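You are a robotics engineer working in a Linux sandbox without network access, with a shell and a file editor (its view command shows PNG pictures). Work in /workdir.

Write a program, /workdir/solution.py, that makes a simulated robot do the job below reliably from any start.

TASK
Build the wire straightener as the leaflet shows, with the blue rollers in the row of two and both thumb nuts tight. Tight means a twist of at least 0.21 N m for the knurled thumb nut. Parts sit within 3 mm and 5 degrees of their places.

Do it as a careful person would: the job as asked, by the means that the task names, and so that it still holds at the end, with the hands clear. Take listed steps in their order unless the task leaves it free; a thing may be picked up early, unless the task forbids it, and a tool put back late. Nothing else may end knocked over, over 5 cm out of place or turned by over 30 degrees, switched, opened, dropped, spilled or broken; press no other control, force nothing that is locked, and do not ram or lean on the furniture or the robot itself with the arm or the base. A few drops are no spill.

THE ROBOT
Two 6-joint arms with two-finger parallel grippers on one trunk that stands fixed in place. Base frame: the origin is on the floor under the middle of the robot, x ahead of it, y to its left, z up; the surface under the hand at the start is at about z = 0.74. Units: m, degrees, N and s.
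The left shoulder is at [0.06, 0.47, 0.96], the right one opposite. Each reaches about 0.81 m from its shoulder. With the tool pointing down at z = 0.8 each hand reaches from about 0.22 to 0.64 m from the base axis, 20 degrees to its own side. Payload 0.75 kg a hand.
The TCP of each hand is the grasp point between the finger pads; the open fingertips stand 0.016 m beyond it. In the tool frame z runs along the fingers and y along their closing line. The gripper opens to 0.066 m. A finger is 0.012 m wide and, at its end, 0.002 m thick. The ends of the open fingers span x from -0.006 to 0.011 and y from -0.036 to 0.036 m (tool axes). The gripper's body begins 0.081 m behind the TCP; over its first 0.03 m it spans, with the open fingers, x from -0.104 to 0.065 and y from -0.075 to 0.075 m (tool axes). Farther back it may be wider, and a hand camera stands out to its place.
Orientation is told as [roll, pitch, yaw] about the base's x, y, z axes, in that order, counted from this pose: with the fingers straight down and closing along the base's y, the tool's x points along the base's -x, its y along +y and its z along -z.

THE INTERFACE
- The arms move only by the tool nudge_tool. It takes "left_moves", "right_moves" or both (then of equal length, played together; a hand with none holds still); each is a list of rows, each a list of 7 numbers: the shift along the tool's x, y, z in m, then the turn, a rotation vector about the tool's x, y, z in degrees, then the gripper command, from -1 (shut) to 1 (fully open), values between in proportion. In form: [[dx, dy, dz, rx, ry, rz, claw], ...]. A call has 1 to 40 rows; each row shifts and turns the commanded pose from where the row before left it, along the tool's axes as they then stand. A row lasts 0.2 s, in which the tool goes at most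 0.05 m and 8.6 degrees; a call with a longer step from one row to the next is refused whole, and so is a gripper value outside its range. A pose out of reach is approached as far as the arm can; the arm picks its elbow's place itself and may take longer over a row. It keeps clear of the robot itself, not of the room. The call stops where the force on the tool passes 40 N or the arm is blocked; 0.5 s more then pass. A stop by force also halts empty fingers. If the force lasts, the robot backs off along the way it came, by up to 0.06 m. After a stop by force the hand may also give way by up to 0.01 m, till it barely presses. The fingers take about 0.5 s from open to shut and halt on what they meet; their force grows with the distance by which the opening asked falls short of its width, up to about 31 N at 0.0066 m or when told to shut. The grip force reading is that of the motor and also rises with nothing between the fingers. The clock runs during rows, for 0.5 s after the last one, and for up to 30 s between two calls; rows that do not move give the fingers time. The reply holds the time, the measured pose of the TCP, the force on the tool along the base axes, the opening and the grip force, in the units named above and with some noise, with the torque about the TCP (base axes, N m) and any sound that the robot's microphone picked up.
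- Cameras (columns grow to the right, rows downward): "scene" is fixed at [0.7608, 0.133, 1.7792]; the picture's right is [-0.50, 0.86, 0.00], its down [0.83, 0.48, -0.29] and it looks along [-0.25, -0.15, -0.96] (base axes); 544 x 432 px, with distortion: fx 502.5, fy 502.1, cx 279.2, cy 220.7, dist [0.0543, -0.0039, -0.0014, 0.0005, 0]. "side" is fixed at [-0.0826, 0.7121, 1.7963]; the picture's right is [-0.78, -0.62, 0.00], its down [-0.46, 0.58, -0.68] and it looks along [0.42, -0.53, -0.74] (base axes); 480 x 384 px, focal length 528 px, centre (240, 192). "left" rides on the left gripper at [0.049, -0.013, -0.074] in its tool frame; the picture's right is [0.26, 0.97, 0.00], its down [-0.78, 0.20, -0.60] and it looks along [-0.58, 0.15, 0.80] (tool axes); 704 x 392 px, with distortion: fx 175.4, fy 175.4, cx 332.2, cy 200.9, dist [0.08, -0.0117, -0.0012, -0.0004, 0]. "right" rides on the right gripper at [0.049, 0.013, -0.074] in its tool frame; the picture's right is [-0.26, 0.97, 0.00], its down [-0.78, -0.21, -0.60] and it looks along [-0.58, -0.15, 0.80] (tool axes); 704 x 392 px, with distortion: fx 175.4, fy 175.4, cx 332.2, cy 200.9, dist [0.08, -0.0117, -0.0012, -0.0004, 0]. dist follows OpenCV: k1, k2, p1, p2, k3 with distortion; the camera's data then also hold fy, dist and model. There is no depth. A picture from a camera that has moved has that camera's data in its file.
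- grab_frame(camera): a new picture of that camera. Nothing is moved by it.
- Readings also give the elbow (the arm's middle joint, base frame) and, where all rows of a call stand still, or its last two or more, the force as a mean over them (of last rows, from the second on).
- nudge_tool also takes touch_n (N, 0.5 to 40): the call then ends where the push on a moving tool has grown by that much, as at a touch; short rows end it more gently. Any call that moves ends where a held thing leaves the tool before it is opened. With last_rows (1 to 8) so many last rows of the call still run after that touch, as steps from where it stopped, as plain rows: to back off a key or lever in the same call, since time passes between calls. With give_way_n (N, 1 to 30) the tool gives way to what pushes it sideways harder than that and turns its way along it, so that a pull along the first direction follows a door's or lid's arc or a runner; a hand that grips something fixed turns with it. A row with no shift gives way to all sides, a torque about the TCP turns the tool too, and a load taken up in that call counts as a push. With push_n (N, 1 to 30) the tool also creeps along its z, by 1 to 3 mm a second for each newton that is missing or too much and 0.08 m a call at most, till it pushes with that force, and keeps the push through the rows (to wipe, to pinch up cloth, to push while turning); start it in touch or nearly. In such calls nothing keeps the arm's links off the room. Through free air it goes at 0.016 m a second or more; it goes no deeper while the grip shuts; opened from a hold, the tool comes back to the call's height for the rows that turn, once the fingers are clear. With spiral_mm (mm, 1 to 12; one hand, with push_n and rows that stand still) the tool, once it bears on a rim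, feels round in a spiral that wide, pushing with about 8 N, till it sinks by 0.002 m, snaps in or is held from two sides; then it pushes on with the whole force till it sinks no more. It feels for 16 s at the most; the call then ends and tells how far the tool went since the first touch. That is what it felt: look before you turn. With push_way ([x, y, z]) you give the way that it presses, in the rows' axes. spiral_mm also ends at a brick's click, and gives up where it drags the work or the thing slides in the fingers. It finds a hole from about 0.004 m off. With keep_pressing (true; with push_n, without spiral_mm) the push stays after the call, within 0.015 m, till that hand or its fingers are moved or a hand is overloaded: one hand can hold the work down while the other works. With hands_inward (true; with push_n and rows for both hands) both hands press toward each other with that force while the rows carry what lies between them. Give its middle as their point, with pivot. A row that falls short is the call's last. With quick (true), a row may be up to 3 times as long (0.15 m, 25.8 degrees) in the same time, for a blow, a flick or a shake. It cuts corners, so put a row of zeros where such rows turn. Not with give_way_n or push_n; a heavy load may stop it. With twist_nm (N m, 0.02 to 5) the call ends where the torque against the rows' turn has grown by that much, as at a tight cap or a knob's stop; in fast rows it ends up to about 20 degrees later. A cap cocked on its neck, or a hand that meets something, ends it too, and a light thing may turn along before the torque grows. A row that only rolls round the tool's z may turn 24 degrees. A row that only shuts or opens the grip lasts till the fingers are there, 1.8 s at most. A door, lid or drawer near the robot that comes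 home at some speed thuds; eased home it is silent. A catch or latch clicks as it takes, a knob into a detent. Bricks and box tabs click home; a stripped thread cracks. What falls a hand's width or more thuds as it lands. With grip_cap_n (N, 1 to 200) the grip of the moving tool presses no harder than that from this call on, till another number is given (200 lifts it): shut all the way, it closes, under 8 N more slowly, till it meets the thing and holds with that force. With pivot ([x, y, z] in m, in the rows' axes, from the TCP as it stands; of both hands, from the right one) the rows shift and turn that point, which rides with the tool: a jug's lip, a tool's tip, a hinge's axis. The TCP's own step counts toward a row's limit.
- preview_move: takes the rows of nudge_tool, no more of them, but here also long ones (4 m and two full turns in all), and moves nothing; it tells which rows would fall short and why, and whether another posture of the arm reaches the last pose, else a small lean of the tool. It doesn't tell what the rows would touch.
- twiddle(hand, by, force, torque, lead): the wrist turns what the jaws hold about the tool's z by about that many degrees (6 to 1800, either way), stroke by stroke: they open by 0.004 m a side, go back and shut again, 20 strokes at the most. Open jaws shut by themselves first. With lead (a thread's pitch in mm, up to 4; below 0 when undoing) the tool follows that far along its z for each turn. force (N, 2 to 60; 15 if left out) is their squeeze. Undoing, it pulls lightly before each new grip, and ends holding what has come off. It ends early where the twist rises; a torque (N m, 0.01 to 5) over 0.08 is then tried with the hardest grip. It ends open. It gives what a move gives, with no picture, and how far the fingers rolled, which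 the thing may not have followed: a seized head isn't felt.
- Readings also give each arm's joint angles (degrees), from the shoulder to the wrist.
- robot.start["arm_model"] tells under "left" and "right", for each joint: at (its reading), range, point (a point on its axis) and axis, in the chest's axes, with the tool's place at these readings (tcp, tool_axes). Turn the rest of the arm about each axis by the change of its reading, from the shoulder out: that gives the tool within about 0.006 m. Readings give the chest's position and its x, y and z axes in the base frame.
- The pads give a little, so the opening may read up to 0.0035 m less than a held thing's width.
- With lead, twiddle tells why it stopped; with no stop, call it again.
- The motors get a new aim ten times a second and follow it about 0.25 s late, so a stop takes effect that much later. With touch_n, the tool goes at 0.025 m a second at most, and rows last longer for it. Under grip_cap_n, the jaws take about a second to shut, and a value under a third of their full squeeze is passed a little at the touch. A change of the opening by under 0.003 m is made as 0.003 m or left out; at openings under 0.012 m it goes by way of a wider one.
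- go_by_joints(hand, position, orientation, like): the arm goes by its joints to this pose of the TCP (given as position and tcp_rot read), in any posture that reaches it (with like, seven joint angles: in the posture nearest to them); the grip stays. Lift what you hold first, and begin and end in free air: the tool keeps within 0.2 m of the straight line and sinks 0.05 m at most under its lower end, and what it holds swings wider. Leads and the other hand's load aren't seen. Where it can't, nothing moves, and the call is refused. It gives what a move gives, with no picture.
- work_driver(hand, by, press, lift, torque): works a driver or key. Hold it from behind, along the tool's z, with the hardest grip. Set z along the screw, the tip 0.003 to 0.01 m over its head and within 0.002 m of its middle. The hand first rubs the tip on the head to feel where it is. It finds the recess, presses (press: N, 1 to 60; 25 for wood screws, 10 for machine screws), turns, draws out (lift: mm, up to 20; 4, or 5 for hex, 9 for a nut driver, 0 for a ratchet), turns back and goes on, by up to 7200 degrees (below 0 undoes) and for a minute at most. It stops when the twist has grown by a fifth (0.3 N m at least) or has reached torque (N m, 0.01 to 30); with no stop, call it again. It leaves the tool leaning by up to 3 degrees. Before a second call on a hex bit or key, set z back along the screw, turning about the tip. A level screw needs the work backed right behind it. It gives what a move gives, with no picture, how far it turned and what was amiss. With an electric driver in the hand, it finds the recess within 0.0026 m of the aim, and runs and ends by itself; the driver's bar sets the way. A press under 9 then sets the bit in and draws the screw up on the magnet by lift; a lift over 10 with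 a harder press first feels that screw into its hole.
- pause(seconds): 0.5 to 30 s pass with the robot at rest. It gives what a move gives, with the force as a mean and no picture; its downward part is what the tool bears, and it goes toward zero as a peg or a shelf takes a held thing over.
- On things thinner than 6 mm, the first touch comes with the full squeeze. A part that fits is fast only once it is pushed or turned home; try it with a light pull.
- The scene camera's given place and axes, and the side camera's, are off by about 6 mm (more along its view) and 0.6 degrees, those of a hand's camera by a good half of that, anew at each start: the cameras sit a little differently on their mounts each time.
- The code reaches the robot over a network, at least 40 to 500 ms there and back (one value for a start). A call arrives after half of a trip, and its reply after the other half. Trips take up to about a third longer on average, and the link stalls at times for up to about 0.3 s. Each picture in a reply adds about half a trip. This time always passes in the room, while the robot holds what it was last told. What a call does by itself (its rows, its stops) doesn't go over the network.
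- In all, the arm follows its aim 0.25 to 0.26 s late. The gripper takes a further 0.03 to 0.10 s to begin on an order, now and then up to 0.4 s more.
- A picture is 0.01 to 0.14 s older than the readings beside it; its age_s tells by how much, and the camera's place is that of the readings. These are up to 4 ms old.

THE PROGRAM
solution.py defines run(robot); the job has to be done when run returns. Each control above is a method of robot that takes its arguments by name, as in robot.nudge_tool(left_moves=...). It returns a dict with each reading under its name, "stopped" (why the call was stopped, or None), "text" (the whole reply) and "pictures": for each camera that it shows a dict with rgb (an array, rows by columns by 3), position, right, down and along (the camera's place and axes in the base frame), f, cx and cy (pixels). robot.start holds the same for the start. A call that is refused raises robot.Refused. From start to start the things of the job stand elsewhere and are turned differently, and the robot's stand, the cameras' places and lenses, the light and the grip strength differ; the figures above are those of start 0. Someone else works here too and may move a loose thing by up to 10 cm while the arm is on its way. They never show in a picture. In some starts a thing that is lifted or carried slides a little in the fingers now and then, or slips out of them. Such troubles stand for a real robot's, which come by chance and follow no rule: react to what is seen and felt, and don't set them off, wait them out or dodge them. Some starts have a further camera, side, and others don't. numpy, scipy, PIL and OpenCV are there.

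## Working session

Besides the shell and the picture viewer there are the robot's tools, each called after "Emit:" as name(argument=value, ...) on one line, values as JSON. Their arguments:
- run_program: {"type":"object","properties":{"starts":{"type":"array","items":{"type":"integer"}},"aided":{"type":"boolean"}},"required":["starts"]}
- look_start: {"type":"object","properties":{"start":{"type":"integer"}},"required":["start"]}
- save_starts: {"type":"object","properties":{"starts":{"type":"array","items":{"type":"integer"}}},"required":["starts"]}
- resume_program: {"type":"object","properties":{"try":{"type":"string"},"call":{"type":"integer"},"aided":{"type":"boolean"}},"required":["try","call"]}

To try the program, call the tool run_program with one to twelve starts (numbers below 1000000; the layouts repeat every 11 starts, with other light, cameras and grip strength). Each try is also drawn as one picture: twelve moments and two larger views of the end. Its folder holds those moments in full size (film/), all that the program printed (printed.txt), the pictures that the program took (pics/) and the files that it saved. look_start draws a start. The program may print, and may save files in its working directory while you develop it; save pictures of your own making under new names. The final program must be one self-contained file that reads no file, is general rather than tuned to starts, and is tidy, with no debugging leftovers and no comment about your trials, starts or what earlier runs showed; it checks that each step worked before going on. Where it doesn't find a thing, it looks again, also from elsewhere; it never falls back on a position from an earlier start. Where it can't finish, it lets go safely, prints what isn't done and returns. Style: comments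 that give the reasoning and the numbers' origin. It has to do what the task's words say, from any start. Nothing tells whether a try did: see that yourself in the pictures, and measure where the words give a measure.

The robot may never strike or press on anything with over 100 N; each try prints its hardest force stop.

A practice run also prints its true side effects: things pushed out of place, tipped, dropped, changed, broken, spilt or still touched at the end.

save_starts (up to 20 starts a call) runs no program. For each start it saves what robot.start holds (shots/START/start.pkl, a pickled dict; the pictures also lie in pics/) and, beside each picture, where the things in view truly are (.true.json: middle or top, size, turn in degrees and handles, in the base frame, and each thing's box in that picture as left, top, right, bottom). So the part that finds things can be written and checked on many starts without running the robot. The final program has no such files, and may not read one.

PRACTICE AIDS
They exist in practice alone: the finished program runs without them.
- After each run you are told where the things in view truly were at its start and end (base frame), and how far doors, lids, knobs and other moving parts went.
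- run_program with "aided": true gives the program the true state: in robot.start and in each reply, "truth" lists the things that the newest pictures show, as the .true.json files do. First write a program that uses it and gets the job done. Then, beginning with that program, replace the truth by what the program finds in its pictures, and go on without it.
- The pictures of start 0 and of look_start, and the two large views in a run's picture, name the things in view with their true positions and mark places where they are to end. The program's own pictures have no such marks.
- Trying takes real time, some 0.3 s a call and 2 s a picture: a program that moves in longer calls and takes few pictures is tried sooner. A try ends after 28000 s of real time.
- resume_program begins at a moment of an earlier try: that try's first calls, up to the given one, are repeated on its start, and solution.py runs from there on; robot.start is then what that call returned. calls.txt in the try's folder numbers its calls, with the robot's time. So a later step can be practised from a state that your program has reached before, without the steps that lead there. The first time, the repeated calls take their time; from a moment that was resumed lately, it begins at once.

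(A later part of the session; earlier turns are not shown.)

```bash
cd /workdir; ls; ls runs | tail -30; cat solution.py; wc -l dev/src/*.py
```

```text
crop.py
dev
mont.py
pics
runs
shots
solution.py
start0
v
027_start76
027_start77
027_start78
027_start79
028_start79
029_start79
030_start80
030_start81
030_start82
030_start83
030_start84
030_start85
030_start86
030_start87
030_start88
030_start89
030_start90
030_start91
031_start80
031_start81
031_start82
031_start84
031_start85
031_start89
031_start91
031_start92
031_start93
031_start94
031_start95
031_start96
import sys
sys.path.insert(0,'/workdir/dev/frozen')
from devjob import *
def run(robot):
    chaos2(int(abs(robot.start['pictures']['scene']['position'][0])*1e6)%100000)
    devrun(robot)
    95 dev/src/a_geometry.py
   207 dev/src/b_shapes.py
   168 dev/src/c_kinematics.py
   452 dev/src/d_vision.py
   171 dev/src/e_arm.py
   202 dev/src/f_room.py
   414 dev/src/g_job.py
   619 dev/src/h_build.py
     8 dev/src/i_run.py
  2336 total
```

```bash
cd /workdir/dev; cat src/g_job.py
```

```text
# ============================================================================ the job

COUNT = {'blue': 2, 'bush': 5, 'nut': 2, 'white': 3, 'axle': 5}     # the easiest to tell apart come first
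CRUISE = 0.815                          # the lowest point of hand and load in travel: over the posts and nuts


class Trouble(Exception):
    """A step can't be done."""


class Workplace:
    """The two arms and what is known of the table."""

    def __init__(self, robot):
        self.robot, self.cal = robot, Calibration()
        self.arms = {side: Arm(robot, side, self.cal) for side in SIGN}
        self.fixtures = [PLATFORM]      # things to keep off
        self.loose = []                 # parts on the table and trays
        self.fitted = []                # parts on the base, told in its frame
        self.fetched = dict.fromkeys(NAME, False)       # the kinds that have been in the fingers
        self.false_finds = {kind: [] for kind in COUNT}
        self.doubted = []               # where a part did not show just before a grasp

    @property
    def base(self):
        return self.cal.mark('base')

    @property
    def posts(self):
        return [Thing('post', p) for p in self.base.world(POSTS)]

    @property
    def trays(self):
        return [self.cal.mark(side) for side in SIGN]

    @property
    def built(self):
        base = self.base
        return [part.carried(base.p, base.R) for part in self.fitted]

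    @property
    def covered(self):
        return any(part.kind == 'plate' for part in self.fitted)

    def things(self, but=None):
        return [thing for thing in self.fixtures + self.trays + [self.base] + self.built + self.loose if thing is not but]

    def hiding(self, p, but=None):
        """The things near p that may hide something there."""
        return [thing for thing in self.things(but) if thing not in self.fixtures[:2] and thing.distance(p) < 0.06]

    # ------------------------------------------------------------------------ travel

    def cruising(self, arm, q):
        """The joint angles q, raised if need be to the cruising height."""
        p, R = self.cal.tool(arm.side, q)
        low = TABLE + clearances([(p, R)], arm.gap, [], arm.held)[0]
        return q if low >= CRUISE else self.cal.joints(arm.side, p + (CRUISE - low) * EZ, R)

    def travel(self, arm, p, R):
        """Straight up, across by the joints, and straight down to the pose."""
        for other in self.arms.values():
            if other is not arm:
                self.park(other)
        self.go(arm, self.cal.joints(arm.side, p, R))

    def park(self, arm):
        q = joints_for(arm.side, np.array([0.28, -0.47 * SIGN[arm.side], 0.99]), tool_axes(0, 0))
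        if abs(arm.q - q).max() > 0.2:
            self.go(arm, q)

    def go(self, arm, goal):
        for _ in range(3):
            arm.play(self.route(arm, goal))
            if abs(arm.q - goal).max() < rad(5):
                return
        raise Miss('the arm did not get there', self.cal.tool(arm.side, goal)[0])

    def route(self, arm, goal):
        def leg(a, b, step):
            poses = [chain(arm.side, a + (b - a) * t)[:2] for t in np.linspace(0, 1, 7)]
            rows = max(max(norm(p1 - p0) / step, norm(turn_of(R0.T @ R1)) / rad(7.5))
                       for (p0, R0), (p1, R1) in zip(poses, poses[1:]))
            return [a + (b - a) * t for t in eased(int(6 * rows) + 1)] if rows > 0.01 else []

        def vertical(a, b):
            (p0, R), (p1, _) = self.cal.tool(arm.side, a), self.cal.tool(arm.side, b)
            count = int(norm(p1 - p0) / 0.02 + 0.9)
            return [self.cal.joints(arm.side, p0 + (p1 - p0) * t, R) for t in eased(count)]

        start, end = self.cruising(arm, arm.q), self.cruising(arm, goal)
        middle, routes = (start + end) / 2, []
        # The way across bulges outward; where that meets something, draw the arm in and up on the way.
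        for drawn_in in rad([0, 8, 16, 28]):
            bend = drawn_in * np.array([0, -1, 0.6, 0, 0.4, 0])
            across = leg(start, middle + bend, 0.042) + leg(middle + bend, end, 0.042) if drawn_in else leg(start, end, 0.042)
            across = [self.cruising(arm, q) for q in across]
            poses = [self.cal.tool(arm.side, q) for q in across[1:-2]]
            room = clearances(poses, arm.gap, self.fixtures, arm.held).min() if poses else 1
            routes.append((room, across))
            if room > 0.012:
                break
        across = max(routes, key=lambda route: route[0])[1]
        return vertical(arm.q, start) + across + vertical(end, goal) or [goal]

    # ------------------------------------------------------------------------ looking

    def viewpoint(self, side, target, distance, way=0, lean=0, roll=0):
        """A free tool pose whose camera has the target ahead along the fingers, nearest to the angles asked."""
        options = []
        for more_lean, more_way in lattice([0, 8, 16, 24, 32, 40, -10], [0, -20, 20, -45, 45]).reshape(-1, 2):
            R = tool_axes(bearing(side, target) + rad(way + more_way), rad(lean + more_lean), rad(roll))
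            p = target - R @ (MOUNT[side][0] + distance * EZ)
            options.append((reach_cost(side, p, R, 0) + (more_lean / 25) ** 2 + (more_way / 50) ** 2, p, R))
        for cost, p, R in sorted(options, key=lambda option: option[0]):
            if cost < np.inf and clearances([(p, R)], 0.066, self.things(), self.arms[side].held).min() > 0.015:
                return p, R
        return None

    def look_at(self, arm, target, distance, *angles):
        for farther in (0, 0.03, 0.07):
            pose = self.viewpoint(arm.side, target, distance + farther, *angles)
            if pose:
                self.travel(arm, *pose)
                return arm.look()
        return None

    def fit_mark(self, view, name, prior):
        mark, held = self.cal.mark(name), self.arms[view.side].held
        others = self.loose + self.built + ([held.carried(*view.tool)] if held else [])
        others = [thing for thing in others if mark.distance(thing.p) < 0.08]
        fit = locate(mark, [view], prior, others)
        if name == 'base' and self.covered and fit.met < 25:
            # Where the plate hides the base it stands in for it, though it has 1 mm of play on the studs.
            cover = Thing('base', mark.p, mark.R, SHAPES['cover'])
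            return locate(cover, [view], prior, [thing for thing in others if thing.kind == 'nut'])
        return fit

    def sight(self, view, name, either_way=False):
        """Fit a landmark in the view and learn from it. Gives it as this view has it, or None."""
        J, prior = self.cal.sighting(view.place(self.cal), name)
        fit = self.fit_mark(view, name, prior)
        if either_way:
            self.cal.half_turn(name)
            turned_round = self.fit_mark(view, name, prior)
            if turned_round.met > fit.met:
                fit = turned_round
            else:
                self.cal.half_turn(name)
        elif name == 'base' and self.fetched['axle'] and (fit.met < 0.7 * fit.shown or surprise(fit.x, prior) > 25):
            # The work on the base may have nudged it.
            wider = prior + spread(0.005, 0, 0, 3)
            nudged = self.fit_mark(view, name, wider)
            if nudged.met > max(0.7 * nudged.shown, fit.met * (0.9 if surprise(fit.x, prior) > 25 else 1.3)):
                self.cal.loosen(name, 0.005, 3)
                fit, prior = nudged, wider
                self.note('nudged', fit.x[:3] * 1e3, deg(fit.x[5]))
        self.note('sight', name, fit.met, fit.shown, surprise(fit.x, prior), fit.x[:3] * 1e3)
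        if fit.met < 25 or fit.met < 0.35 * fit.shown or surprise(fit.x, prior) > 40:
            return None
        seen = self.cal.mark(name).nudged(fit.x).inside(view.p, view.R)
        self.cal.update(J, prior, fit.x, fit.covariance)
        view.place(self.cal)
        return seen.carried(view.p, view.R)

    def note(self, *words):
        pass

    # ------------------------------------------------------------------------ surveying

    def overhead_views(self):
        """Sets of views of the whole table: by each fixed camera with the arms out of its way, then by the hands."""
        for arm in self.arms.values():
            self.park(arm)
        for camera in ('scene', 'side'):
            if camera in self.robot.start['pictures']:
                yield [View(self.robot.grab_frame(camera=camera)['pictures'][camera])]
        yield [view for arm in self.arms.values() for view in self.sweep(arm, 0.26)]

    def overview(self):
        """Find the large things. Where one is there, its finder scores 0.7 to 0.9."""
        for views in self.overhead_views():
            leaflet = find_leaflet(views)
            trays = [find_tray(views, side, [leaflet]) for side in SIGN]
            base, plate = find_base(views, trays, [leaflet]), find_plate(views, [leaflet])
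            self.note('overview', *[thing.score for thing in (leaflet, base, plate, *trays)])
            if all(thing.score > 0.5 for thing in (leaflet, base, plate, *trays)):
                self.fixtures, self.loose = [PLATFORM, leaflet] + find_cloth(views, [leaflet]), [plate]
                for name, mark in zip(self.cal.MARKS, [base] + trays):
                    self.cal.set_mark(name, mark, 0.012, 2)
                return
        raise Trouble('the base, the plate, the trays and the leaflet were not all found')

    def survey(self):
        """Calibrate both hands on the base, and find all the parts from close by."""
        for _ in range(3):
            self.overview()
            rough = self.base
            if len(self.calibrate(self.arms['right'])) > 2:
                break
        else:
            raise Trouble('the hand camera did not find the base')
        # A fixed camera's error is much the same for all that it showed.
        shift = np.r_[self.base.p - rough.p, 0, 0, 0]
        self.fixtures[1:] = [thing.nudged(shift) for thing in self.fixtures[1:]]
        for side in SIGN:
            self.cal.set_mark(side, self.cal.mark(side).nudged(shift), 0.005, 1.5)
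        self.add_plate(self.loose.pop().nudged(shift))
        views = {'right': self.sweep(self.arms['right'])}
        views['left'] = self.calibrate(self.arms['left']) + self.sweep(self.arms['left'])
        self.review(views)

    def review(self, views):
        leaflet = find_leaflet([view.place(self.cal) for side in SIGN for view in views[side]])
        if leaflet.score > 0.6:
            self.fixtures = [PLATFORM, leaflet] + (find_cloth(views['right'], [leaflet]) or self.fixtures[2:])
        for side in SIGN:
            self.recognise(views[side], TOP[..., 1] * SIGN[side] < 0.03, COUNT)

    def find_base_again(self):
        """Find the base from overhead and then from close by; once the red plate is on it, by that."""
        for views in self.overhead_views():
            hiding = self.fixtures[1:2]
            rough = find_plate(views, hiding, DECK + 0.03) if self.covered else find_base(views, self.trays, hiding)
            self.note('base', rough.score, rough.p * 1e3, deg(azimuth(rough.R[:, 0])))
            if rough.score > 0.3 and self.covered:
                rough = self.measure_plate(rough.raised(DECK + SEATS['plate'][0] - rough.p[2]))
            if rough and rough.score > 0.3:
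                if rough.R[:, 0] @ self.base.R[:, 0] < 0:       # fitted parts hide the holes that tell its ends apart
                    rough = rough.at(rough.p, rough.R @ rz(np.pi))
                self.cal.set_mark('base', rough, *((0.003, 1) if self.covered else (0.012, 2)))
                nearer = self.nearest_arm(rough.p)
                if len(self.calibrate(nearer)) > 2:
                    self.calibrate(next(arm for arm in self.arms.values() if arm is not nearer))
                    return
        raise Trouble('the base was not found')

    def measure_plate(self, rough):
        """The plate as two close views have it, or None if they don't bear it out."""
        views = self.look_from(self.nearest_arm(rough.p), rough.p, 0.18, (0, 20, 0), (30, 35, 40))
        others, best = [] if self.covered else [self.base] + self.built, rough.at(rough.p, rough.R).scored(0)
        # On its battens it lies level and at a known height; after a fall it lies flat on the table, or anyhow.
        guesses = [(rough, spread(0.008, 0.001, 0.3, 2)), (rough.resting_on(TABLE), spread(0.015, 0.002, 0.5, 3)),
                   (rough, spread(0.012, 0.012, 4, 3)), (rough, spread(0.015, 0.02, 12, 5))]
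        for plate, first in guesses if views else ():
            for prior in (first, spread(0.002, 0.002, 1, 1)):
                plate = right_way_round(plate.nudged(locate(plate, views, prior, others).x), views, others)
            plate.score, plate.sure = sum(quality(plate, views, others)), True
            self.note('plate', plate.p * 1e3, deg(plate.tilt), plate.score)
            best = max(best, plate, key=lambda plate: plate.score)
            if best.score > 1.75:
                break
        return best if best.score > 1.5 else None

    def add_plate(self, rough):
        plate = self.measure_plate(rough)
        self.loose += [plate] if plate else []
        return plate

    def nearest_arm(self, p):
        return self.arms['left' if p[1] > -0.02 else 'right']

    def look_from(self, arm, target, distance, *angles):
        views = [self.look_at(arm, target, distance, *each) for each in angles]
        return [view for view in views if view]

    def calibrate(self, arm):
        """Views of the base from well different angles tell the joints' errors apart."""
        views = []
        for angles in ((0, 15, 0), (25, 25, 60), (-30, 30, 50), (-25, 15, -55), (30, 35, -50)):
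            view = self.look_at(arm, self.base.p, 0.2, *angles)
            if view and self.sight(view, 'base', either_way=not views and not self.fitted):
                views.append(view)
        return views

    def sweep(self, arm, distance=0.21, shift=0.0):
        """Pictures of the arm's half of the table, each place from three or four sides."""
        views, s = [], -SIGN[arm.side]
        for k, y in enumerate((0.03, 0.17, 0.31, 0.45)):
            for x in (0.36, 0.5, 0.64)[::1 if k % 2 else -1]:
                target = np.array([x - shift, s * (y - shift) - 0.02, TABLE])
                view = self.look_at(arm, target, distance)
                if view:
                    views.append(view)
                    if self.cal.mark(arm.side).distance(target) < 0.08:
                        self.sight(view, arm.side)
        return views

    def levels(self, kind, p, margin=0.015):
        """The heights on which a part near p may stand; an axle also in a tray's hole."""
        inner = max(min(np.array(thing.shape.boxes[0][:2]) - abs(thing.own(p)[:2])) for thing in self.trays + [self.base])
        # On an axle, a part sits round the pin and so 8.6 mm below the top.
        tops = [part.bounds[1][2] - 0.0086 * (part.kind == 'axle') for part in self.built
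                if part.distance(np.r_[p[:2], part.p[2]]) < margin]
        in_hole = kind == 'axle' and inner > 0.005 and self.base.distance(np.r_[p[:2], DECK]) > 0.003
        return [level for level, may in ((TABLE, inner < margin), (DECK, inner > -margin), (max(tops, default=0), tops),
                                         (DECK - 0.012, in_hole)) if may]

    def misfit(self, part):
        """By how much, beyond 2.5 mm, the part would hover, lean on nothing or be sunk into something."""
        hover = min(abs(part.foot - level) for level in self.levels(part.kind, part.p, 0.003 if part.upright else 0.02))
        caught = max(overlap(part, thing) for thing in self.posts + self.built)
        if part.kind == 'axle' and part.upright:
            return max(max(hover, caught + 0.002) - 0.0025, 0)
        solids = self.trays + [self.base, self.fixtures[1]]
        sunk = max(caught, *[overlap(part, thing) for thing in solids])
        tilt = deg(part.tilt) if part.kind not in SYMMETRIC else 90 - abs(90 - deg(part.tilt))
        if min(abs(tilt - resting) for resting in RESTING[part.kind]) > 12:
            sunk = max(sunk, min(0.008, *[-overlap(part, thing) for thing in solids + self.loose + self.built]))
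        # Caught between the fitted parts, it may lodge at any height.
        return max(max(min(hover, -caught), sunk) - 0.0025, 0)

    def recognise(self, views, region, kinds):
        """Add the parts that the views show in that region of TOP to the loose ones."""
        leaflet = self.fixtures[1]
        ahead = (TOP - leaflet.p) @ unit(leaflet.R[:, 0] * [1, 1, 0])
        region = region & (abs(TOP[..., 1]) < 0.57) & ((ahead < -0.006) | (abs(leaflet.own(TOP)[..., 1]) > 0.215))
        for cloth in self.fixtures[2:]:
            region[cloth.near(TOP + 0.745 * EZ, 0.001)] = False
        for view in views:
            view.place(self.cal).blanks = self.fixtures[1:] + self.posts
        heights = [0.748, 0.757, 0.768] + [0.792] * bool(self.fitted)       # on the table, leaning, on a tray, on the assembly
        for kind in kinds:
            # The base has the colour of axles and white rollers: there, try all places if one is lacking.
            on_base = region & self.base.near(TOP + DECK * EZ, 0.003) & (kind in ('axle', 'white'))
            for seed in seeds(kind, views, region & ~on_base, heights)[:2 * COUNT[kind] + 3]:
                self.consider(kind, seed, views)
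            for seed in TOP[::7, ::7][on_base[::7, ::7]] if kind in self.lacking() and self.fetched[kind] else ():
                self.consider(kind, seed, views)
            # No more of a kind can be loose than are left to fit: the weakest finds are the false ones.
            found = sorted((part for part in self.loose if part.kind == kind), key=lambda part: -part.score)
            spare = found[self.left_to_fit(kind):]
            self.loose = [part for part in self.loose if part not in spare]

    def consider(self, kind, seed, views):
        taken = [part for part in self.loose + self.built if part.score > 1.1 or part.kind in (kind, 'plate')]
        if any(part.distance(seed + z * EZ) < 0.004 for part in taken for z in (0.748, 0.766)):
            return
        others = [thing for thing in self.hiding(seed + DECK * EZ) if thing not in self.loose or thing.score > 1.1]
        levels = self.levels(kind, seed)
        near = best_views(seed + max(DECK, *levels) * EZ, views, others)
        if not near:
            return
        part = identify(kind, seed, near, levels, self.misfit, others)
        part.score -= 0.2 * any(norm(part.p - p) < 0.015 for p in self.false_finds[kind])
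        rivals = [other for other in self.loose if other.kind != 'plate' and overlap(part, other) > 0.004]
        # From above, a fitted nut also passes for a loose one that lies on top of it.
        twin = any(other.kind == kind and overlap(part, other) > (-0.005 if kind == 'nut' else 0.0015) for other in self.built)
        good = part.score > 0.7 and not twin and all(part.score > other.score for other in rivals)
        if self.misfit(part) == 0:
            nearest = min(self.levels(kind, part.p, 0.02), key=lambda level: abs(level - part.foot))
            part = part.resting_on(nearest).scored(part.score)
        part.sure = part.upright and part.score > 1.1
        self.note('part', kind, good, part.p * 1e3, deg(part.tilt), part.score)
        if good:
            self.loose = [other for other in self.loose if other not in rivals] + [part]

    def left_to_fit(self, kind):
        return COUNT[kind] - sum(part.kind == kind for part in self.fitted)

    def lacking(self):
        return [kind for kind in COUNT if sum(part.kind == kind for part in self.loose) < self.left_to_fit(kind)]

    def seen_again(self, part, views):
        """The part as the views have it, near where it was, with its score."""
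        others = self.hiding(part.p, but=part)
        for view in views:
            view.blanks = self.fixtures[1:]
        if part.kind == 'plate':
            prior = spread(0.003, 0.0015, 0.5, 1.5)
        else:
            prior = spread(0.004, 0.0007, 0.3, 0.3) if part.upright else spread(0.004, 0.001, 3, 7)
        seen = part.nudged(locate(part, views, prior, others).x)
        seen.score, seen.sure = credit(seen, views, others), part.sure
        self.note('again', part.kind, seen.p * 1e3, (seen.p - part.p) * 1e3, deg(seen.tilt), *quality(seen, views, others))
        return seen

    def look_around(self, p, radius):
        """Bring what is known within `radius` of p up to date, from several sides."""
        arm, p = self.nearest_arm(p), np.r_[p[:2], 0.752]
        arm.open_to(0.066)
        if radius < 0.05:
            views = self.look_from(arm, p, 0.14, (-35, 30, -40), (0, 8, 0), (35, 30, 40))
        else:
            spots = [p] + list(p + 0.6 * radius * heading(np.arange(6) * np.pi / 3))
            views = [view for spot in spots for view in self.look_from(arm, np.r_[max(spot[0], 0.26), spot[1:]], 0.18, ())]
        for part in [part for part in self.loose if norm((part.p - p)[:2]) < radius]:
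            near = best_views(part.p, views, self.hiding(part.p, but=part))
            if near and self.seen_again(part, near).score < 0.85:
                self.loose.remove(part)
        known = list(self.loose)
        if views:
            self.recognise(views, norm((TOP - p)[..., :2], axis=2) < radius, self.lacking())
        for part in self.loose:
            part.sure |= part not in known and (radius < 0.05 or part.score > 1.2)

    def search(self, kind):
        """Go over the whole table for parts of that kind, from other places each time."""
        if kind == 'plate':
            for views in self.overhead_views():
                rough = find_plate(views, self.fixtures[1:2])
                if self.base.distance(rough.p) < 0.025:     # then it lies on the studs and pins
                    rough = find_plate(views, self.fixtures[1:2], DECK + 0.04)
                if self.add_plate(rough):
                    return
        for distance, shift in ((0.2, 0.07), (0.17, 0.035), (0.24, 0.1)) if kind != 'plate' else ():
            for side in list(SIGN)[::1 if kind in ('axle', 'bush') else -1]:
                self.arms[side].open_to(0.066)
                self.recognise(self.sweep(self.arms[side], distance, shift), TOP[..., 1] * SIGN[side] < 0.06, self.lacking())
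                if any(part.kind == kind for part in self.loose):
                    return
        raise Trouble(f'no further {NAME[kind]} was found')
```

```bash
cd /workdir/dev; head -c 29000 src/h_build.py
```

```text
# ============================================================================ taking up and putting down

Plan = namedtuple('Plan', 'cost side hold part stance direct', defaults=(np.inf,) + (None,) * 5)
WIDE = 0.042                            # the opening round a post or nut: 7 mm to each side of the knurl
SPARE_ROOM = {'left': np.array([0.34, 0.22, TABLE]), 'right': np.array([0.34, -0.26, TABLE])}


class Handler(Workplace):
    """Takes parts up, puts them aside and tows the base."""

    def seat_stance(self, side, hold, seat, things):
        if by_its_ends(hold) or abs(slant_of(hold)) > (4 if hold.kind == 'nut' else 66):
            return Stance()
        # Should the fingertips come down on the rollers first, the plate drops the last bit by itself.
        seat = seat.raised(0.005 if hold.kind == 'plate' else 0.002)
        return stance(side, hold, seat, width_of(hold) + 0.006, things, higher=0)

    def plan(self, parts, seat=None, ignoring=()):
        """The cheapest way to take one of the parts, for that seat or else to put it aside."""
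        kind, best = parts[0].kind, Plan()
        things = [thing for thing in self.things() if thing not in ignoring]
        at_seat = [thing for thing in things if [thing] != parts]
        for skewed in (False, True):
            # Of the turned parts, only one that lies on its side can swing round between the fingers.
            these = [part for part in parts if not skewed or kind == 'plate' or abs(part.R[2, 2]) < 0.4]
            options = []
            for side, hold in itertools.product(SIGN, holds(kind, skewed) if these and best.cost == np.inf else ()):
                then = squeezed(hold)
                direct = self.seat_stance(side, then, seat, at_seat).cost if seat and not (skewed and kind == 'plate') else np.inf
                unsafe = (skew_of(hold) / 20) ** 2
                if kind == 'plate':     # it is thin, and held far from its middle it would sag in the fingers
                    unsafe = (skew_of(hold) / 4) ** 2 + (norm(hold.p - PAD) / 0.02) ** 2
                onward = min(direct, detour_cost(then))
                options.append((onward + unsafe + (slant_of(then) / 90) ** 2, side, hold, onward == direct))
            for onward, side, hold, direct in sorted(options, key=lambda option: option[0]):
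                for part in these if onward < best.cost else ():
                    pose = stance(side, hold, part, opening_for(hold), [thing for thing in things if thing is not part])
                    if onward + pose.cost < best.cost:
                        best = Plan(onward + pose.cost, side, hold, part, pose, direct)
        return best

    def doubt(self, part):
        """Forget the part and look closely at where it was."""
        self.loose.remove(part)
        if part.kind == 'plate':
            self.add_plate(part)
            return
        self.look_around(part.p, 0.03)
        if not any(norm(other.p - part.p) < 0.03 for other in self.loose if other.kind == part.kind):
            self.false_finds[part.kind].append(part.p)
            if part.sure:               # it was there, so it has been moved
                self.look_around(part.p, 0.13)

    def take(self, parts, seat=None):
        """Take one of the parts up and give the plan for that; None if a closer look came first."""
        plan = self.plan(parts, seat)
        part = plan.part or min(parts, key=lambda part: part.sure)
        self.note('plan', part.kind, part.p * 1e3, deg(part.tilt), part.sure, plan.cost, plan.side, plan.hold and slant_of(plan.hold), plan.direct)
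        if not part.sure:
            return self.doubt(part)
        if not plan.part:
            return self.make_room(parts)
        arm, opening = self.arms[plan.side], opening_for(plan.hold)
        arm.open_to(opening)
        self.travel(arm, plan.stance.p + 0.035 * EZ, plan.stance.R)
        # Seen from the posture of the grasp, the errors of the arm's model all but cancel.
        seen = self.seen_again(part, [arm.look()])
        if seen.score < 0.75:
            if all(norm(part.p - p) > 0.004 for p in self.doubted):
                self.doubted.append(part.p)
                return self.doubt(part)
            seen = part                 # a look from three sides has borne it out since
        self.loose[self.loose.index(part)] = seen
        pose = stance(arm.side, plan.hold, seen, opening, self.things(but=seen), [plan.stance.spin])
        if pose.cost == np.inf or norm(seen.p - part.p) > 0.008:
            return None
        over = pose.p + 0.023 * EZ
        arm.play(arm.path_to(over, pose.R, 0.01) + arm.path_to(pose.p, pose.R, 0.007, (over, pose.R)))
        arm.settle(pose.p, pose.R, 0.0012, 4)
        hold = seen.inside(*arm.pose)
        arm.grip(0)
        self.note('gripped', arm.gap * 1e3, arm.squeeze, (hold.p - plan.hold.p) * 1e3)
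        if not -0.0045 < arm.gap - width_of(plan.hold) < 0.007:
            arm.grip(opening)
            seen.sure = False
            raise Miss(f'the fingers missed the {NAME[part.kind]}', seen.p)
        arm.held, self.fetched[part.kind] = squeezed(hold), True
        self.loose.remove(seen)
        # Held squarely, a part reads up to 2 mm less than its width, never more.
        return plan._replace(direct=plan.direct and arm.gap < width_of(plan.hold) + 0.0012)

    def make_room(self, parts):
        """None of the parts can be taken: put aside a neighbour that is in the way, or draw the base off."""
        others = [other for other in self.loose if other not in parts and other.kind != 'plate']
        near = sorted(others, key=lambda other: min(norm(other.p - part.p) for part in parts))[:4]
        for group in [[other] for other in near] + [near]:
            if self.plan(parts, ignoring=group).part:
                for other in group:
                    if self.plan([other]).part:
                        return self.clear_away(other)
        for part in parts:
            part.sure = False
        beside = [part for part in parts if 0.002 < self.base.distance(np.r_[part.p[:2], 0.75]) < 0.05]
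        towing = beside and self.plan_tow(beside[0])
        if towing:
            self.tow(*towing[:3])
            return self.find_base_again()
        raise Miss(f'the {NAME[parts[0].kind]} is out of reach', parts[0].p)

    def clear_away(self, part, keep_off=()):
        plan = self.take([part])
        if plan:
            self.put_aside(self.arms[plan.side], keep_off)

    def free_spots(self, side, keep_off):
        """Places on the bare table near the arm, the roomiest first."""
        spots = SPARE_ROOM[side] + lattice(np.arange(-0.06, 0.061, 0.03), np.arange(-0.18, 0.181, 0.03), [0.01]).reshape(-1, 3)
        room = np.min([thing.distance(spots) for thing in self.things() + list(keep_off)], 0)
        return spots[np.argsort(0.15 * norm(spots - SPARE_ROOM[side], axis=1) - np.minimum(room, 0.07))]

    def put_down_options(self, side, hold, spot):
        """The cost and tool pose of each way to put the part down there, and how it will then rest."""
        things, gap = self.things(), width_of(hold) + 0.008
        if stands_up(hold, slack=4):
            part = Thing(hold.kind, spot, rz(np.pi / 2)).resting_on(TABLE)
            righted = hold.at(hold.p, ry(-rad(tilt_left(hold)) * (hold.kind != 'axle')) @ hold.R)
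            pose = stance(side, righted, part.raised(0.003), gap, things, higher=0.02)
            yield pose.cost, pose, part
        elif hold.kind != 'plate':
            for way in rad(np.arange(0, 360, 20)):
                part = Thing(hold.kind, spot, rz(way) @ ry(rad(RESTING[hold.kind][1]))).resting_on(TABLE)
                pose = stance(side, hold, part.raised(0.003), gap, things, higher=0.02)
                # Lay it so that it can be stood up from the next hold.
                onward = [detour_cost(head_up(then)) + stance(side, then, part, opening_for(then), things).cost
                          for then in holds(hold.kind, False) if pose.cost < np.inf and stands_up(head_up(then))]
                yield pose.cost + min(onward + [20]), pose, part

    def put_aside(self, arm, keep_off=()):
        def lowered(p, R):
            """As far down as the part, or else a fingertip, lets the hand go."""
            return p - EZ * clearances([(p, R)], arm.gap, [], arm.held)[0]

        spots = self.free_spots(arm.side, keep_off)
        for spot in spots:
            cost, (*_, p, R), part = min(self.put_down_options(arm.side, arm.held, spot), key=lambda option: option[0])
            if cost < np.inf and all(max(overlap(part, thing), overlap(thing, part)) < -0.005 for thing in self.things()):
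                part.sure = part.kind != 'plate'
                break
        else:                           # there is no good way, so it may rest anyhow
            p, R = spots[0], upright_over(arm.side, spots[0], 0)
            part = arm.held.carried(p, R).resting_on(TABLE)
        self.travel(arm, lowered(p, R) + 0.028 * EZ, R)
        self.check_hold(arm, arm.look())
        p = lowered(p, R)
        arm.line(p, R, 0.006, touching=True)
        if lowered(*arm.pose)[2] < arm.pose[0][2] - 0.001:
            arm.line(p - 0.001 * EZ, R, 0.003, touching=True)
        self.loose.append(part.at(np.r_[arm.load.p[:2], part.p[2]], part.R))
        self.loose[-1].sure = part.sure
        self.note('aside', part.kind, self.loose[-1].p * 1e3, deg(arm.load.tilt), (arm.load.foot - TABLE) * 1e3, part.sure)
        arm.let_go()
        arm.line(p + 0.04 * EZ, R, 0.01)

    def check_hold(self, arm, view):
        """Measure how the part sits in the fingers, as it may have swung or slid down. Tells whether that is clear."""
        axes = np.kron(np.eye(2), view.tool[1])
        usual = axes @ np.diag(np.r_[0.0015, 0.0006, 0.001, rad([0.7, 2, 0.7])] ** 2) @ axes.T
        slid = usual + spread(0, 0.003, 0, 0)
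        load, fits = arm.held.carried(*view.tool), []
        # One picture hardly tells nearer from smaller, so a rarer cause has to fit better by a margin.
        for slide, prior, margin in [(0, usual, 0), (0, 9 * usual, 0.08)] + [(z, slid, 0.06) for z in (0.005, 0.01, 0.015)]:
            seen = load.raised(-slide)
            x = locate(seen, [view], prior).x
            edges = quality(seen.nudged(x), [view])[0]
            fits.append((edges - margin - 0.008 * min(surprise(x, prior), 15), edges, seen.nudged(x)))
            if fits[0][0] > 0.65:
                break
        _, edges, seen = max(fits, key=lambda fit: fit[0])
        self.note('hold', edges, (seen.p - load.p) @ view.tool[1] * 1e3, deg(turn_of(seen.R @ load.R.T) @ view.tool[1]))
        if edges < 0.33:
            return False
        # How far it has slid doesn't show from within 25 degrees of straight above: a slight slide is then left out.
        ray, shift = unit(view.p - seen.p), seen.p - load.p
        from_above, slight = ray[2] > 0.9, norm(shift) < 0.005
        if from_above and slight:
            seen = seen.at(seen.p - ray * shift[2] / ray[2], seen.R)
        arm.held = seen.inside(*view.tool)
        return slight or not from_above

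    # ------------------------------------------------------------------------ towing

    def plan_tow(self, away_from=None):
        """The best way, if any, to pull the base by one of its posts to where both hands can work on it.

        It ends a finger's room farther from the part `away_from`.
        """
        base, options = self.base, []
        goals = lattice(np.arange(0.285, 0.48, 0.015), np.arange(-0.2, 0.08, 0.015), [DECK]).reshape(-1, 1, 1, 3)
        t, bows = np.linspace(0, 1, 17)[:, None], np.linspace(-1.2, 1.2, 7)[:, None, None]
        for end, post in enumerate(self.posts):
            chord = goals - post.p
            ways = (post.p + t * chord + t * (1 - t) * bows * np.cross(EZ, chord)).reshape(-1, len(t), 3)
            backs, steps = towed(unit(base.p - post.p), ways), np.diff(ways, axis=1)
            pushed = (unit(steps) * backs[:, 1:]).sum(2).max(1)         # a pushed trailer jackknifes
            middles = ways[:, -1] + 0.094 * backs[:, -1]
            costs = 4 * (awkwardness(middles, backs[:, -1]) ** 2).sum(0)
            costs += (30 if self.fitted else 3) * norm(steps, axis=2).sum(1)
            if away_from:
                spot = np.r_[away_from.p[:2], 0.75]
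                own = [((spot - middles) * axis).sum(1) for axis in (backs[:, -1], np.cross(EZ, backs[:, -1]), EZ)]
                costs[base.shape.distance(np.transpose(own)) < base.distance(spot) + 0.025] = np.inf
            bent = 1 - (unit(steps[:, 0]) * unit(steps[:, -1])).sum(1)
            costs += np.where((pushed > 0.35) | (ways[..., 0].min(1) < 0.28), np.inf, bent / 2)
            options += [(costs[k], end, ways[k], backs[k]) for k in np.argsort(costs)[:150] if costs[k] < np.inf]
        outline, best = base.shape.skin[base.shape.skin[:, 2] == 0][::5] - 0.012 * EZ, (np.inf,)
        parts = [part for part in self.loose if part.kind != 'plate' or part.p[2] < DECK]
        for cost, end, way, backs in sorted(options, key=lambda option: option[0]):
            if cost > best[0]:
                break
            poses = [base.at(p + 0.094 * back, rz(azimuth(back) + np.pi * end)) for p, back in zip(way[::2], backs[::2])]
            # What lies close by at the start is in the way only if the base comes closer still.
            swept = np.array([pose.world(outline) for pose in poses])
            for thing in self.trays + self.fixtures[1:2] + [away_from] * bool(away_from):
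                gaps = thing.distance(swept).min(1)
                cost += (max(min(gaps[0], 0.012) - gaps.min(), 0) / 0.008) ** 2
            gaps = np.array([pose.distance(np.reshape([np.r_[part.p[:2], 0.75] for part in parts], (-1, 3))) for pose in poses])
            in_the_way = [part for part, gap in zip(parts, gaps.T) if gap.min() < min(gap[0] - 0.004, part.shape.radius + 0.012)]
            cost += 1.2 * len(in_the_way)
            # With the plate on, the handle is what stands out of it: the stud or its nut.
            post = Thing('post', way[0] + 0.027 * self.covered * EZ, rz(azimuth(way[len(way) // 2] - way[0])))
            for side, slant in itertools.product(SIGN, (0, 15, 28)) if cost < best[0] else ():
                # The pads' faces take the pull, so the fingers close along it.
                pose = stance(side, across('post', slant), post, WIDE, self.things(), rad([90, 70, 110, -90, -70, -110]))
                if pose.cost < np.inf:
                    # The shoulder stalls where the pull has a lever of about 0.6 m round it.
                    lever = abs(np.cross(way[1:] - SHOULDER[side], unit(np.diff(way, axis=0)))[:, 2]).max()
                    total = cost + pose.cost / 2 + reach_cost(side, pose.p + way[-1] - way[0], pose.R)
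                    total += (max(lever - 0.4, 0) / 0.12) ** 2
                    if total < best[0]:
                        best = total, self.arms[side], pose, way, poses, in_the_way
        if best[0] < np.inf: self.note('tow', best[0], best[1].side, best[3][0] * 1e3, best[3][-1] * 1e3, best[4][-1].p * 1e3, deg(azimuth(best[4][-1].R[:, 0])), awkwardness(best[4][-1].p, best[4][-1].R[:, 0]), [part.kind for part in best[5]])  # dev
        return best[1:]

    def tow(self, arm, pose, way):
        arm.open_to(WIDE)
        self.travel(arm, pose.p + 0.05 * EZ, pose.R)
        base = self.sight(arm.look(), 'base')
        if not base:
            return
        error = min(base.world(POSTS) - way[0], key=norm)
        points = pose.p + way - way[0] + error * np.linspace(1, 0, len(way))[:, None]
        arm.line(points[0], pose.R, 0.012)
        arm.grip(0)
        # Under the base's drag the soft joints trail by several degrees: lead them by what they trail.
        lead, aim = np.zeros(6), arm.q
        for point in np.r_[points[1:], points[-1:]]:
            goal = self.cal.joints(arm.side, point, pose.R)
            p, R = chain(arm.side, goal + lead)[:2]
            last, aim = aim, joints_for(arm.side, np.maximum(p, [NEAREST_X, -1, 0]), R)
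            if arm.gap < 0.003 or not arm.play([(last + aim) / 2, aim], touching=True):
                break
            lead = aim - goal + 0.6 * (goal - arm.q)
            self.note('towing', (arm.pose[0] - point) * 1e3, deg(lead), arm.gap * 1e3)
        arm.let_go(WIDE)

    def bring_base_near(self):
        """Where it starts, neither hand can stand upright over both posts, as turning a nut needs."""
        towing = self.plan_tow()
        if not towing:
            raise Trouble('the base cannot be brought within reach')
        arm, pose, way, poses, in_the_way = towing
        if in_the_way:
            return self.clear_away(in_the_way[0], poses)
        self.tow(arm, pose, way)
        self.find_base_again()


# ============================================================================ building

# The height of each part's middle over the base's top, and the heights over that seat at which
# its bore or pin meets a rim on the way down.
SEATS = {'axle': (0.0105, (0.012,)), 'bush': (0.014, (0.029, 0.02)), 'white': (0.015, (0.026, 0.017)),
         'blue': (0.015, (0.026, 0.017)), 'plate': (0.0275, (0.0175, 0.009)), 'nut': (0.038, (0.011,))}
UNDER = {'axle': (), 'bush': ('axle',), 'white': ('bush',), 'blue': ('bush',), 'plate': ('white', 'blue'), 'nut': ()}
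# The leaflet's steps.
STEPS = [('axle', HOLES), ('bush', HOLES), ('white', HOLES[:3]), ('blue', HOLES[3:]), ('plate', np.zeros((1, 3))), ('nut', POSTS)]
# Side steps for feeling a part onto its place: a sunflower pattern out to 4.5 mm along the camera's
# line of sight, where a picture tells least, and to 2.5 mm across it.
SIDE_STEPS = np.sqrt(np.arange(16))[:, None] * heading(np.pi + 2.4 * np.arange(-1, 15)) * [0.00115, 0.00065, 0]
SWING = 140                             # degrees to each side that the wrist rolls when it turns a nut
PITCH = 0.00125                         # of the M8 studs
TESTED = 0.23                           # N m: a tenth over the twist asked for; the pads slip from about 0.25 on


class Builder(Handler):
    """Goes through the leaflet's steps."""

    def __init__(self, robot):
        super().__init__(robot)
        self.to_tighten = []            # the fitted nuts that have yet to pass a twist test
        self.tested = []                # those that have passed one, and need no more running down
        self.in_hand = None             # the nut that the fingers stand round
        self.grip_cap = 28              # N; in a harder grip the whole base would turn before the pads slip on a nut
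        self.to_look_at = []            # spots where something went wrong
        self.to_check = []              # seats that may not be as they are thought to be

    def open_places(self):
        """The places of the first unfinished step, the farthest from the hand first so that it never reaches over a part."""
        for kind, spots in STEPS:
            done = [part.p for part in self.fitted if part.kind == kind]
            places = [Thing(kind, spot + SEATS[kind][0] * EZ) for spot in spots if all(norm((p - spot)[:2]) > 0.01 for p in done)]
            if places:
                shoulder = SHOULDER['left' if kind in ('axle', 'bush') else 'right']
                return sorted(places, key=lambda place: -norm(self.base.world(place.p) - shoulder))
        return []

    def build(self):
        most, idle = 0, 0
        while self.open_places() or self.to_tighten:
            self.note('checkpoint')
            try:
                self.next_move()
            except Miss as miss:
                self.note('MISS', miss, miss.where * 1e3)
                self.to_look_at.append(miss.where)
                if not any(arm.held for arm in self.arms.values()):     # it may have dropped on a seat
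                    self.to_check += self.places_near(miss.where, 0.025)
            most, idle = max(most, len(self.fitted)), 0 if len(self.fitted) > most else idle + 1
            if idle > 30:
                raise Trouble('30 moves in a row brought no further part into its place')

    def next_move(self):
        laden = [arm for arm in self.arms.values() if arm.held]
        if laden:
            self.put_aside(laden[0])
        elif not self.covered and all(part.kind != 'plate' for part in self.loose):
            self.search('plate')        # before all else, since it may lie on top of anything
        elif self.to_check:
            self.audit(self.to_check.pop())
        elif self.to_look_at:
            self.look_around(self.to_look_at.pop(), 0.12)
        elif awkwardness(self.base.p, self.base.R[:, 0]).max() > 1:
            self.bring_base_near()
        elif self.to_tighten:
            self.screw_down(self.to_tighten[0])
        else:
            self.fit(self.open_places()[0])

    def finish(self):
        """Put down whatever is still held, take the hands away and tell what is left to do."""
        for arm in self.arms.values():
            try:
                if arm.held:
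                    self.put_aside(arm)
                self.park(arm)
            except (Trouble, Miss, self.robot.Refused) as trouble:
                print(f'The {arm.side} hand was not cleared: {trouble}.')
        left = {kind: len(spots) - sum(part.kind == kind for part in self.fitted) for kind, spots in STEPS}
        undone = [f'fitting {count} x {NAME[kind]}' for kind, count in left.items() if count]
        undone += ['tightening a thumb nut'] * bool(self.to_tighten)
        print(f'Not done: {", ".join(undone)}.' if undone else 'The straightener is built and both thumb nuts are tight.')

    def places_near(self, p, within):
        return [place for place in self.open_places() if norm((self.base.world(place.p) - p)[:2]) < within]

    def strays(self):
        """The loose parts that lie on the base."""
        return [part for part in self.loose if self.base.distance(np.r_[part.p[:2], 0.75]) < 0.01 and part.p[2] > DECK]

    def fit(self, place):
        """One move toward getting a part of that kind to its place."""
        # What has fallen on the base has to come off it first; but a nut on a post may be in its thread.
        strays = self.strays()
        if strays and strays[0].kind != place.kind:
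            return self.clear_away(strays[0])
        if strays and place.kind == 'nut' and any(self.check_place(each) for each in self.places_near(strays[0].p, 0.008)):
            return
        parts = strays[:1] or [part for part in self.loose if part.kind == place.kind]
        if not parts:
            # One that was not seen on its seat may be there all the same.
            if not any(self.check_place(each) for each in self.open_places()):
                self.search(place.kind)
            return
        plan = self.take(parts, place.carried(self.base.p, self.base.R))
        if plan and plan.direct:
            self.insert(self.arms[plan.side], place)

    def peep(self, arm, p, R):
        """The side step from the tool pose p, R that lets the camera see past a held plate or nut."""
        steps = {'plate': [(0, -0.055 * SIGN[arm.side], 0), (0, 0.075 * SIGN[arm.side], 0)],
                 'nut': [(-0.03, 0, 0), (-0.015, 0.025, 0), (-0.015, -0.025, 0)]}.get(arm.held.kind, [])
        steps = [R @ step * [1, 1, 0] for step in steps]
        return next((step for step in steps if reach_cost(arm.side, p + step, R, 0) < np.inf), np.zeros(3))

    def line_up(self, arm, place):
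        """Hover by the place until one picture has both the held part and the base where they should be.

        Gives the seat and the tool's axes for it, or None if the base has gone.
        """
        above = (SEATS[place.kind][1][0] + 0.012) * EZ
        seat, load = place.carried(self.base.p, self.base.R), arm.load
        if place.kind == 'plate' and norm(load.p - seat.p) < 0.016 and load.R[:, 0] @ seat.R[:, 0] > 0:
            # It hangs on a stud already and would jam there if it were lifted, so it is only swung round.
            return seat, rz(azimuth(seat.R[:, 0]) - azimuth(load.R[:, 0])) @ arm.pose[1]
        pose = self.seat_stance(arm.side, arm.held, seat, self.things())
        if pose.cost == np.inf:
            raise Miss(f'the {NAME[place.kind]} lies badly in the fingers', seat.p)
        R = upright_over(arm.side, seat.p, -SWING) if place.kind == 'nut' else pose.R
        step = self.peep(arm, seat.p + above - R @ arm.held.p, R)
        self.travel(arm, seat.p + above + step - R @ arm.held.p, R)
        for _ in range(4):
            view = arm.look()
            clear = self.check_hold(arm, view)
            hidden = len(visible_edges(self.base, view, self.built + [arm.load])[0]) < 40
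            base = self.sight(view, 'base') or (self.base if hidden else None)
            if not base:
                self.put_aside(arm)
                return self.find_base_again()
            if not clear or self.seat_stance(arm.side, arm.held, seat, self.things()).cost == np.inf:
                raise Miss(f'the {NAME[place.kind]} has slid in the fingers', seat.p)
            seat = place.carried(base.p, base.R)
            if place.kind == 'plate':
                R = seat.R @ arm.held.R.T
            elif place.kind != 'nut':
                R = turn_onto(R @ arm.held.R[:, 2], EZ) @ R
            self.note('hover', (arm.load.p - seat.p - above - step) * 1e3, deg(arm.load.tilt))
            if norm(arm.load.p - seat.p - above - step) < 0.008 and norm(turn_of(R @ arm.pose[1].T)) < rad(4):
                break
            arm.line(seat.p + above + step - R @ arm.held.p, R, 0.008)
        if step.any():
            arm.line(seat.p + above - R @ arm.held.p, R, 0.012)
        return seat, R

    def press(self, arm, p, R, rim, depth=0.011):
        """Bring the held part exactly over p, 3 mm above the rim, and aim `depth` below that. Gives its height over p.

        On the rim the soft joints of an outstretched arm make 11 mm about 10 N: enough to slide in over a chamfer.
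        """
        over = p + (rim + 0.003) * EZ - R @ arm.held.p
        arm.line(over, R, 0.005)
        arm.settle(over, R, 0.0007)
        before = arm.load.p - p  # dev
        arm.line(over - (0.003 + depth) * EZ, R, 0.003, touching=True)
        self.note('peck', rim * 1e3, before * 1e3, (arm.load.p - p) * 1e3)
        return arm.load.p[2] - p[2]

    def lower(self, arm, seat, R, tries):
        """Feel the part down past each rim, a step aside each time it stays on one."""
        line_of_sight = rz(azimuth(R @ (arm.held.p - MOUNT[arm.side][0])))
        for rim in SEATS[seat.kind][1]:
            heights = (self.press(arm, seat.p + line_of_sight @ step, R, rim) for step in SIDE_STEPS[:tries])
            if all(height > rim - 0.005 for height in itertools.chain([arm.load.p[2] - seat.p[2]], heights)):
                return False
        over = arm.load.p[:2]
        for deeper in (0.003, 0.007, 0.011):
            arm.line(np.r_[over, seat.p[2] - deeper] - R @ arm.held.p, R, 0.004, touching=True)
            off = arm.load.p - seat.p
            self.note('down', off * 1e3)
            if off[2] < 0.0015:
                break
        # A part on its pin drops the rest of the way; an axle that stays high and skids aside is not in its hole.
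        return seat.kind != 'axle' or off[2] < 0.0025 or norm(off[:2]) < 0.004

    def insert(self, arm, place):
        for tries in (8, 16):
            lined_up = self.line_up(arm, place)
            if not lined_up:
                return
            if self.start_nut(arm, *lined_up) if place.kind == 'nut' else self.lower(arm, *lined_up, tries):
                break
        else:
            self.to_check.append(place)
            raise Miss(f'the {NAME[place.kind]} did not go on', lined_up[0].p)
        arm.let_go()
        p, R = arm.pose
        arm.line(p + 0.05 * EZ, R, 0.012)
        if not self.take_stock(arm, place):
            raise Miss(f'the {NAME[place.kind]} is not on its seat', lined_up[0].p)

    def on_seat(self, place, base, views):
        """The part as the views have it on or over its seat in that base, with its score, and by how much it is too high."""
        seat, others = place.carried(base.p, base.R), [base] * (place.kind != 'axle')
        others += [part.carried(base.p, base.R) for part in self.fitted if norm(part.p - place.p) > 0]
        raised = [seat.raised(z) for z in np.arange(0, SEATS[place.kind][1][0] + 0.002, 0.002)]
        moves = np.pad(lattice(*[np.linspace(-0.001, 0.001, 3)] * 2).reshape(-1, 2), ((0, 0), (0, 4)))
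        part = max(raised, key=lambda part: match(part, views, moves, 0.8, others, 29).max())
        part = part.nudged(fit_edges(part, views, spread(0.0006, 0.001, 1, 0.3), [2, 2], others).x)
        self.note('seated', part.kind, (part.p - seat.p) * 1e3, deg(part.tilt), *quality(part, views, others))
        return part.scored(quality(part, views, others)[0]), part.p[2] - seat.p[2]

    def inspect(self, arm, place, expected=True):
        
```

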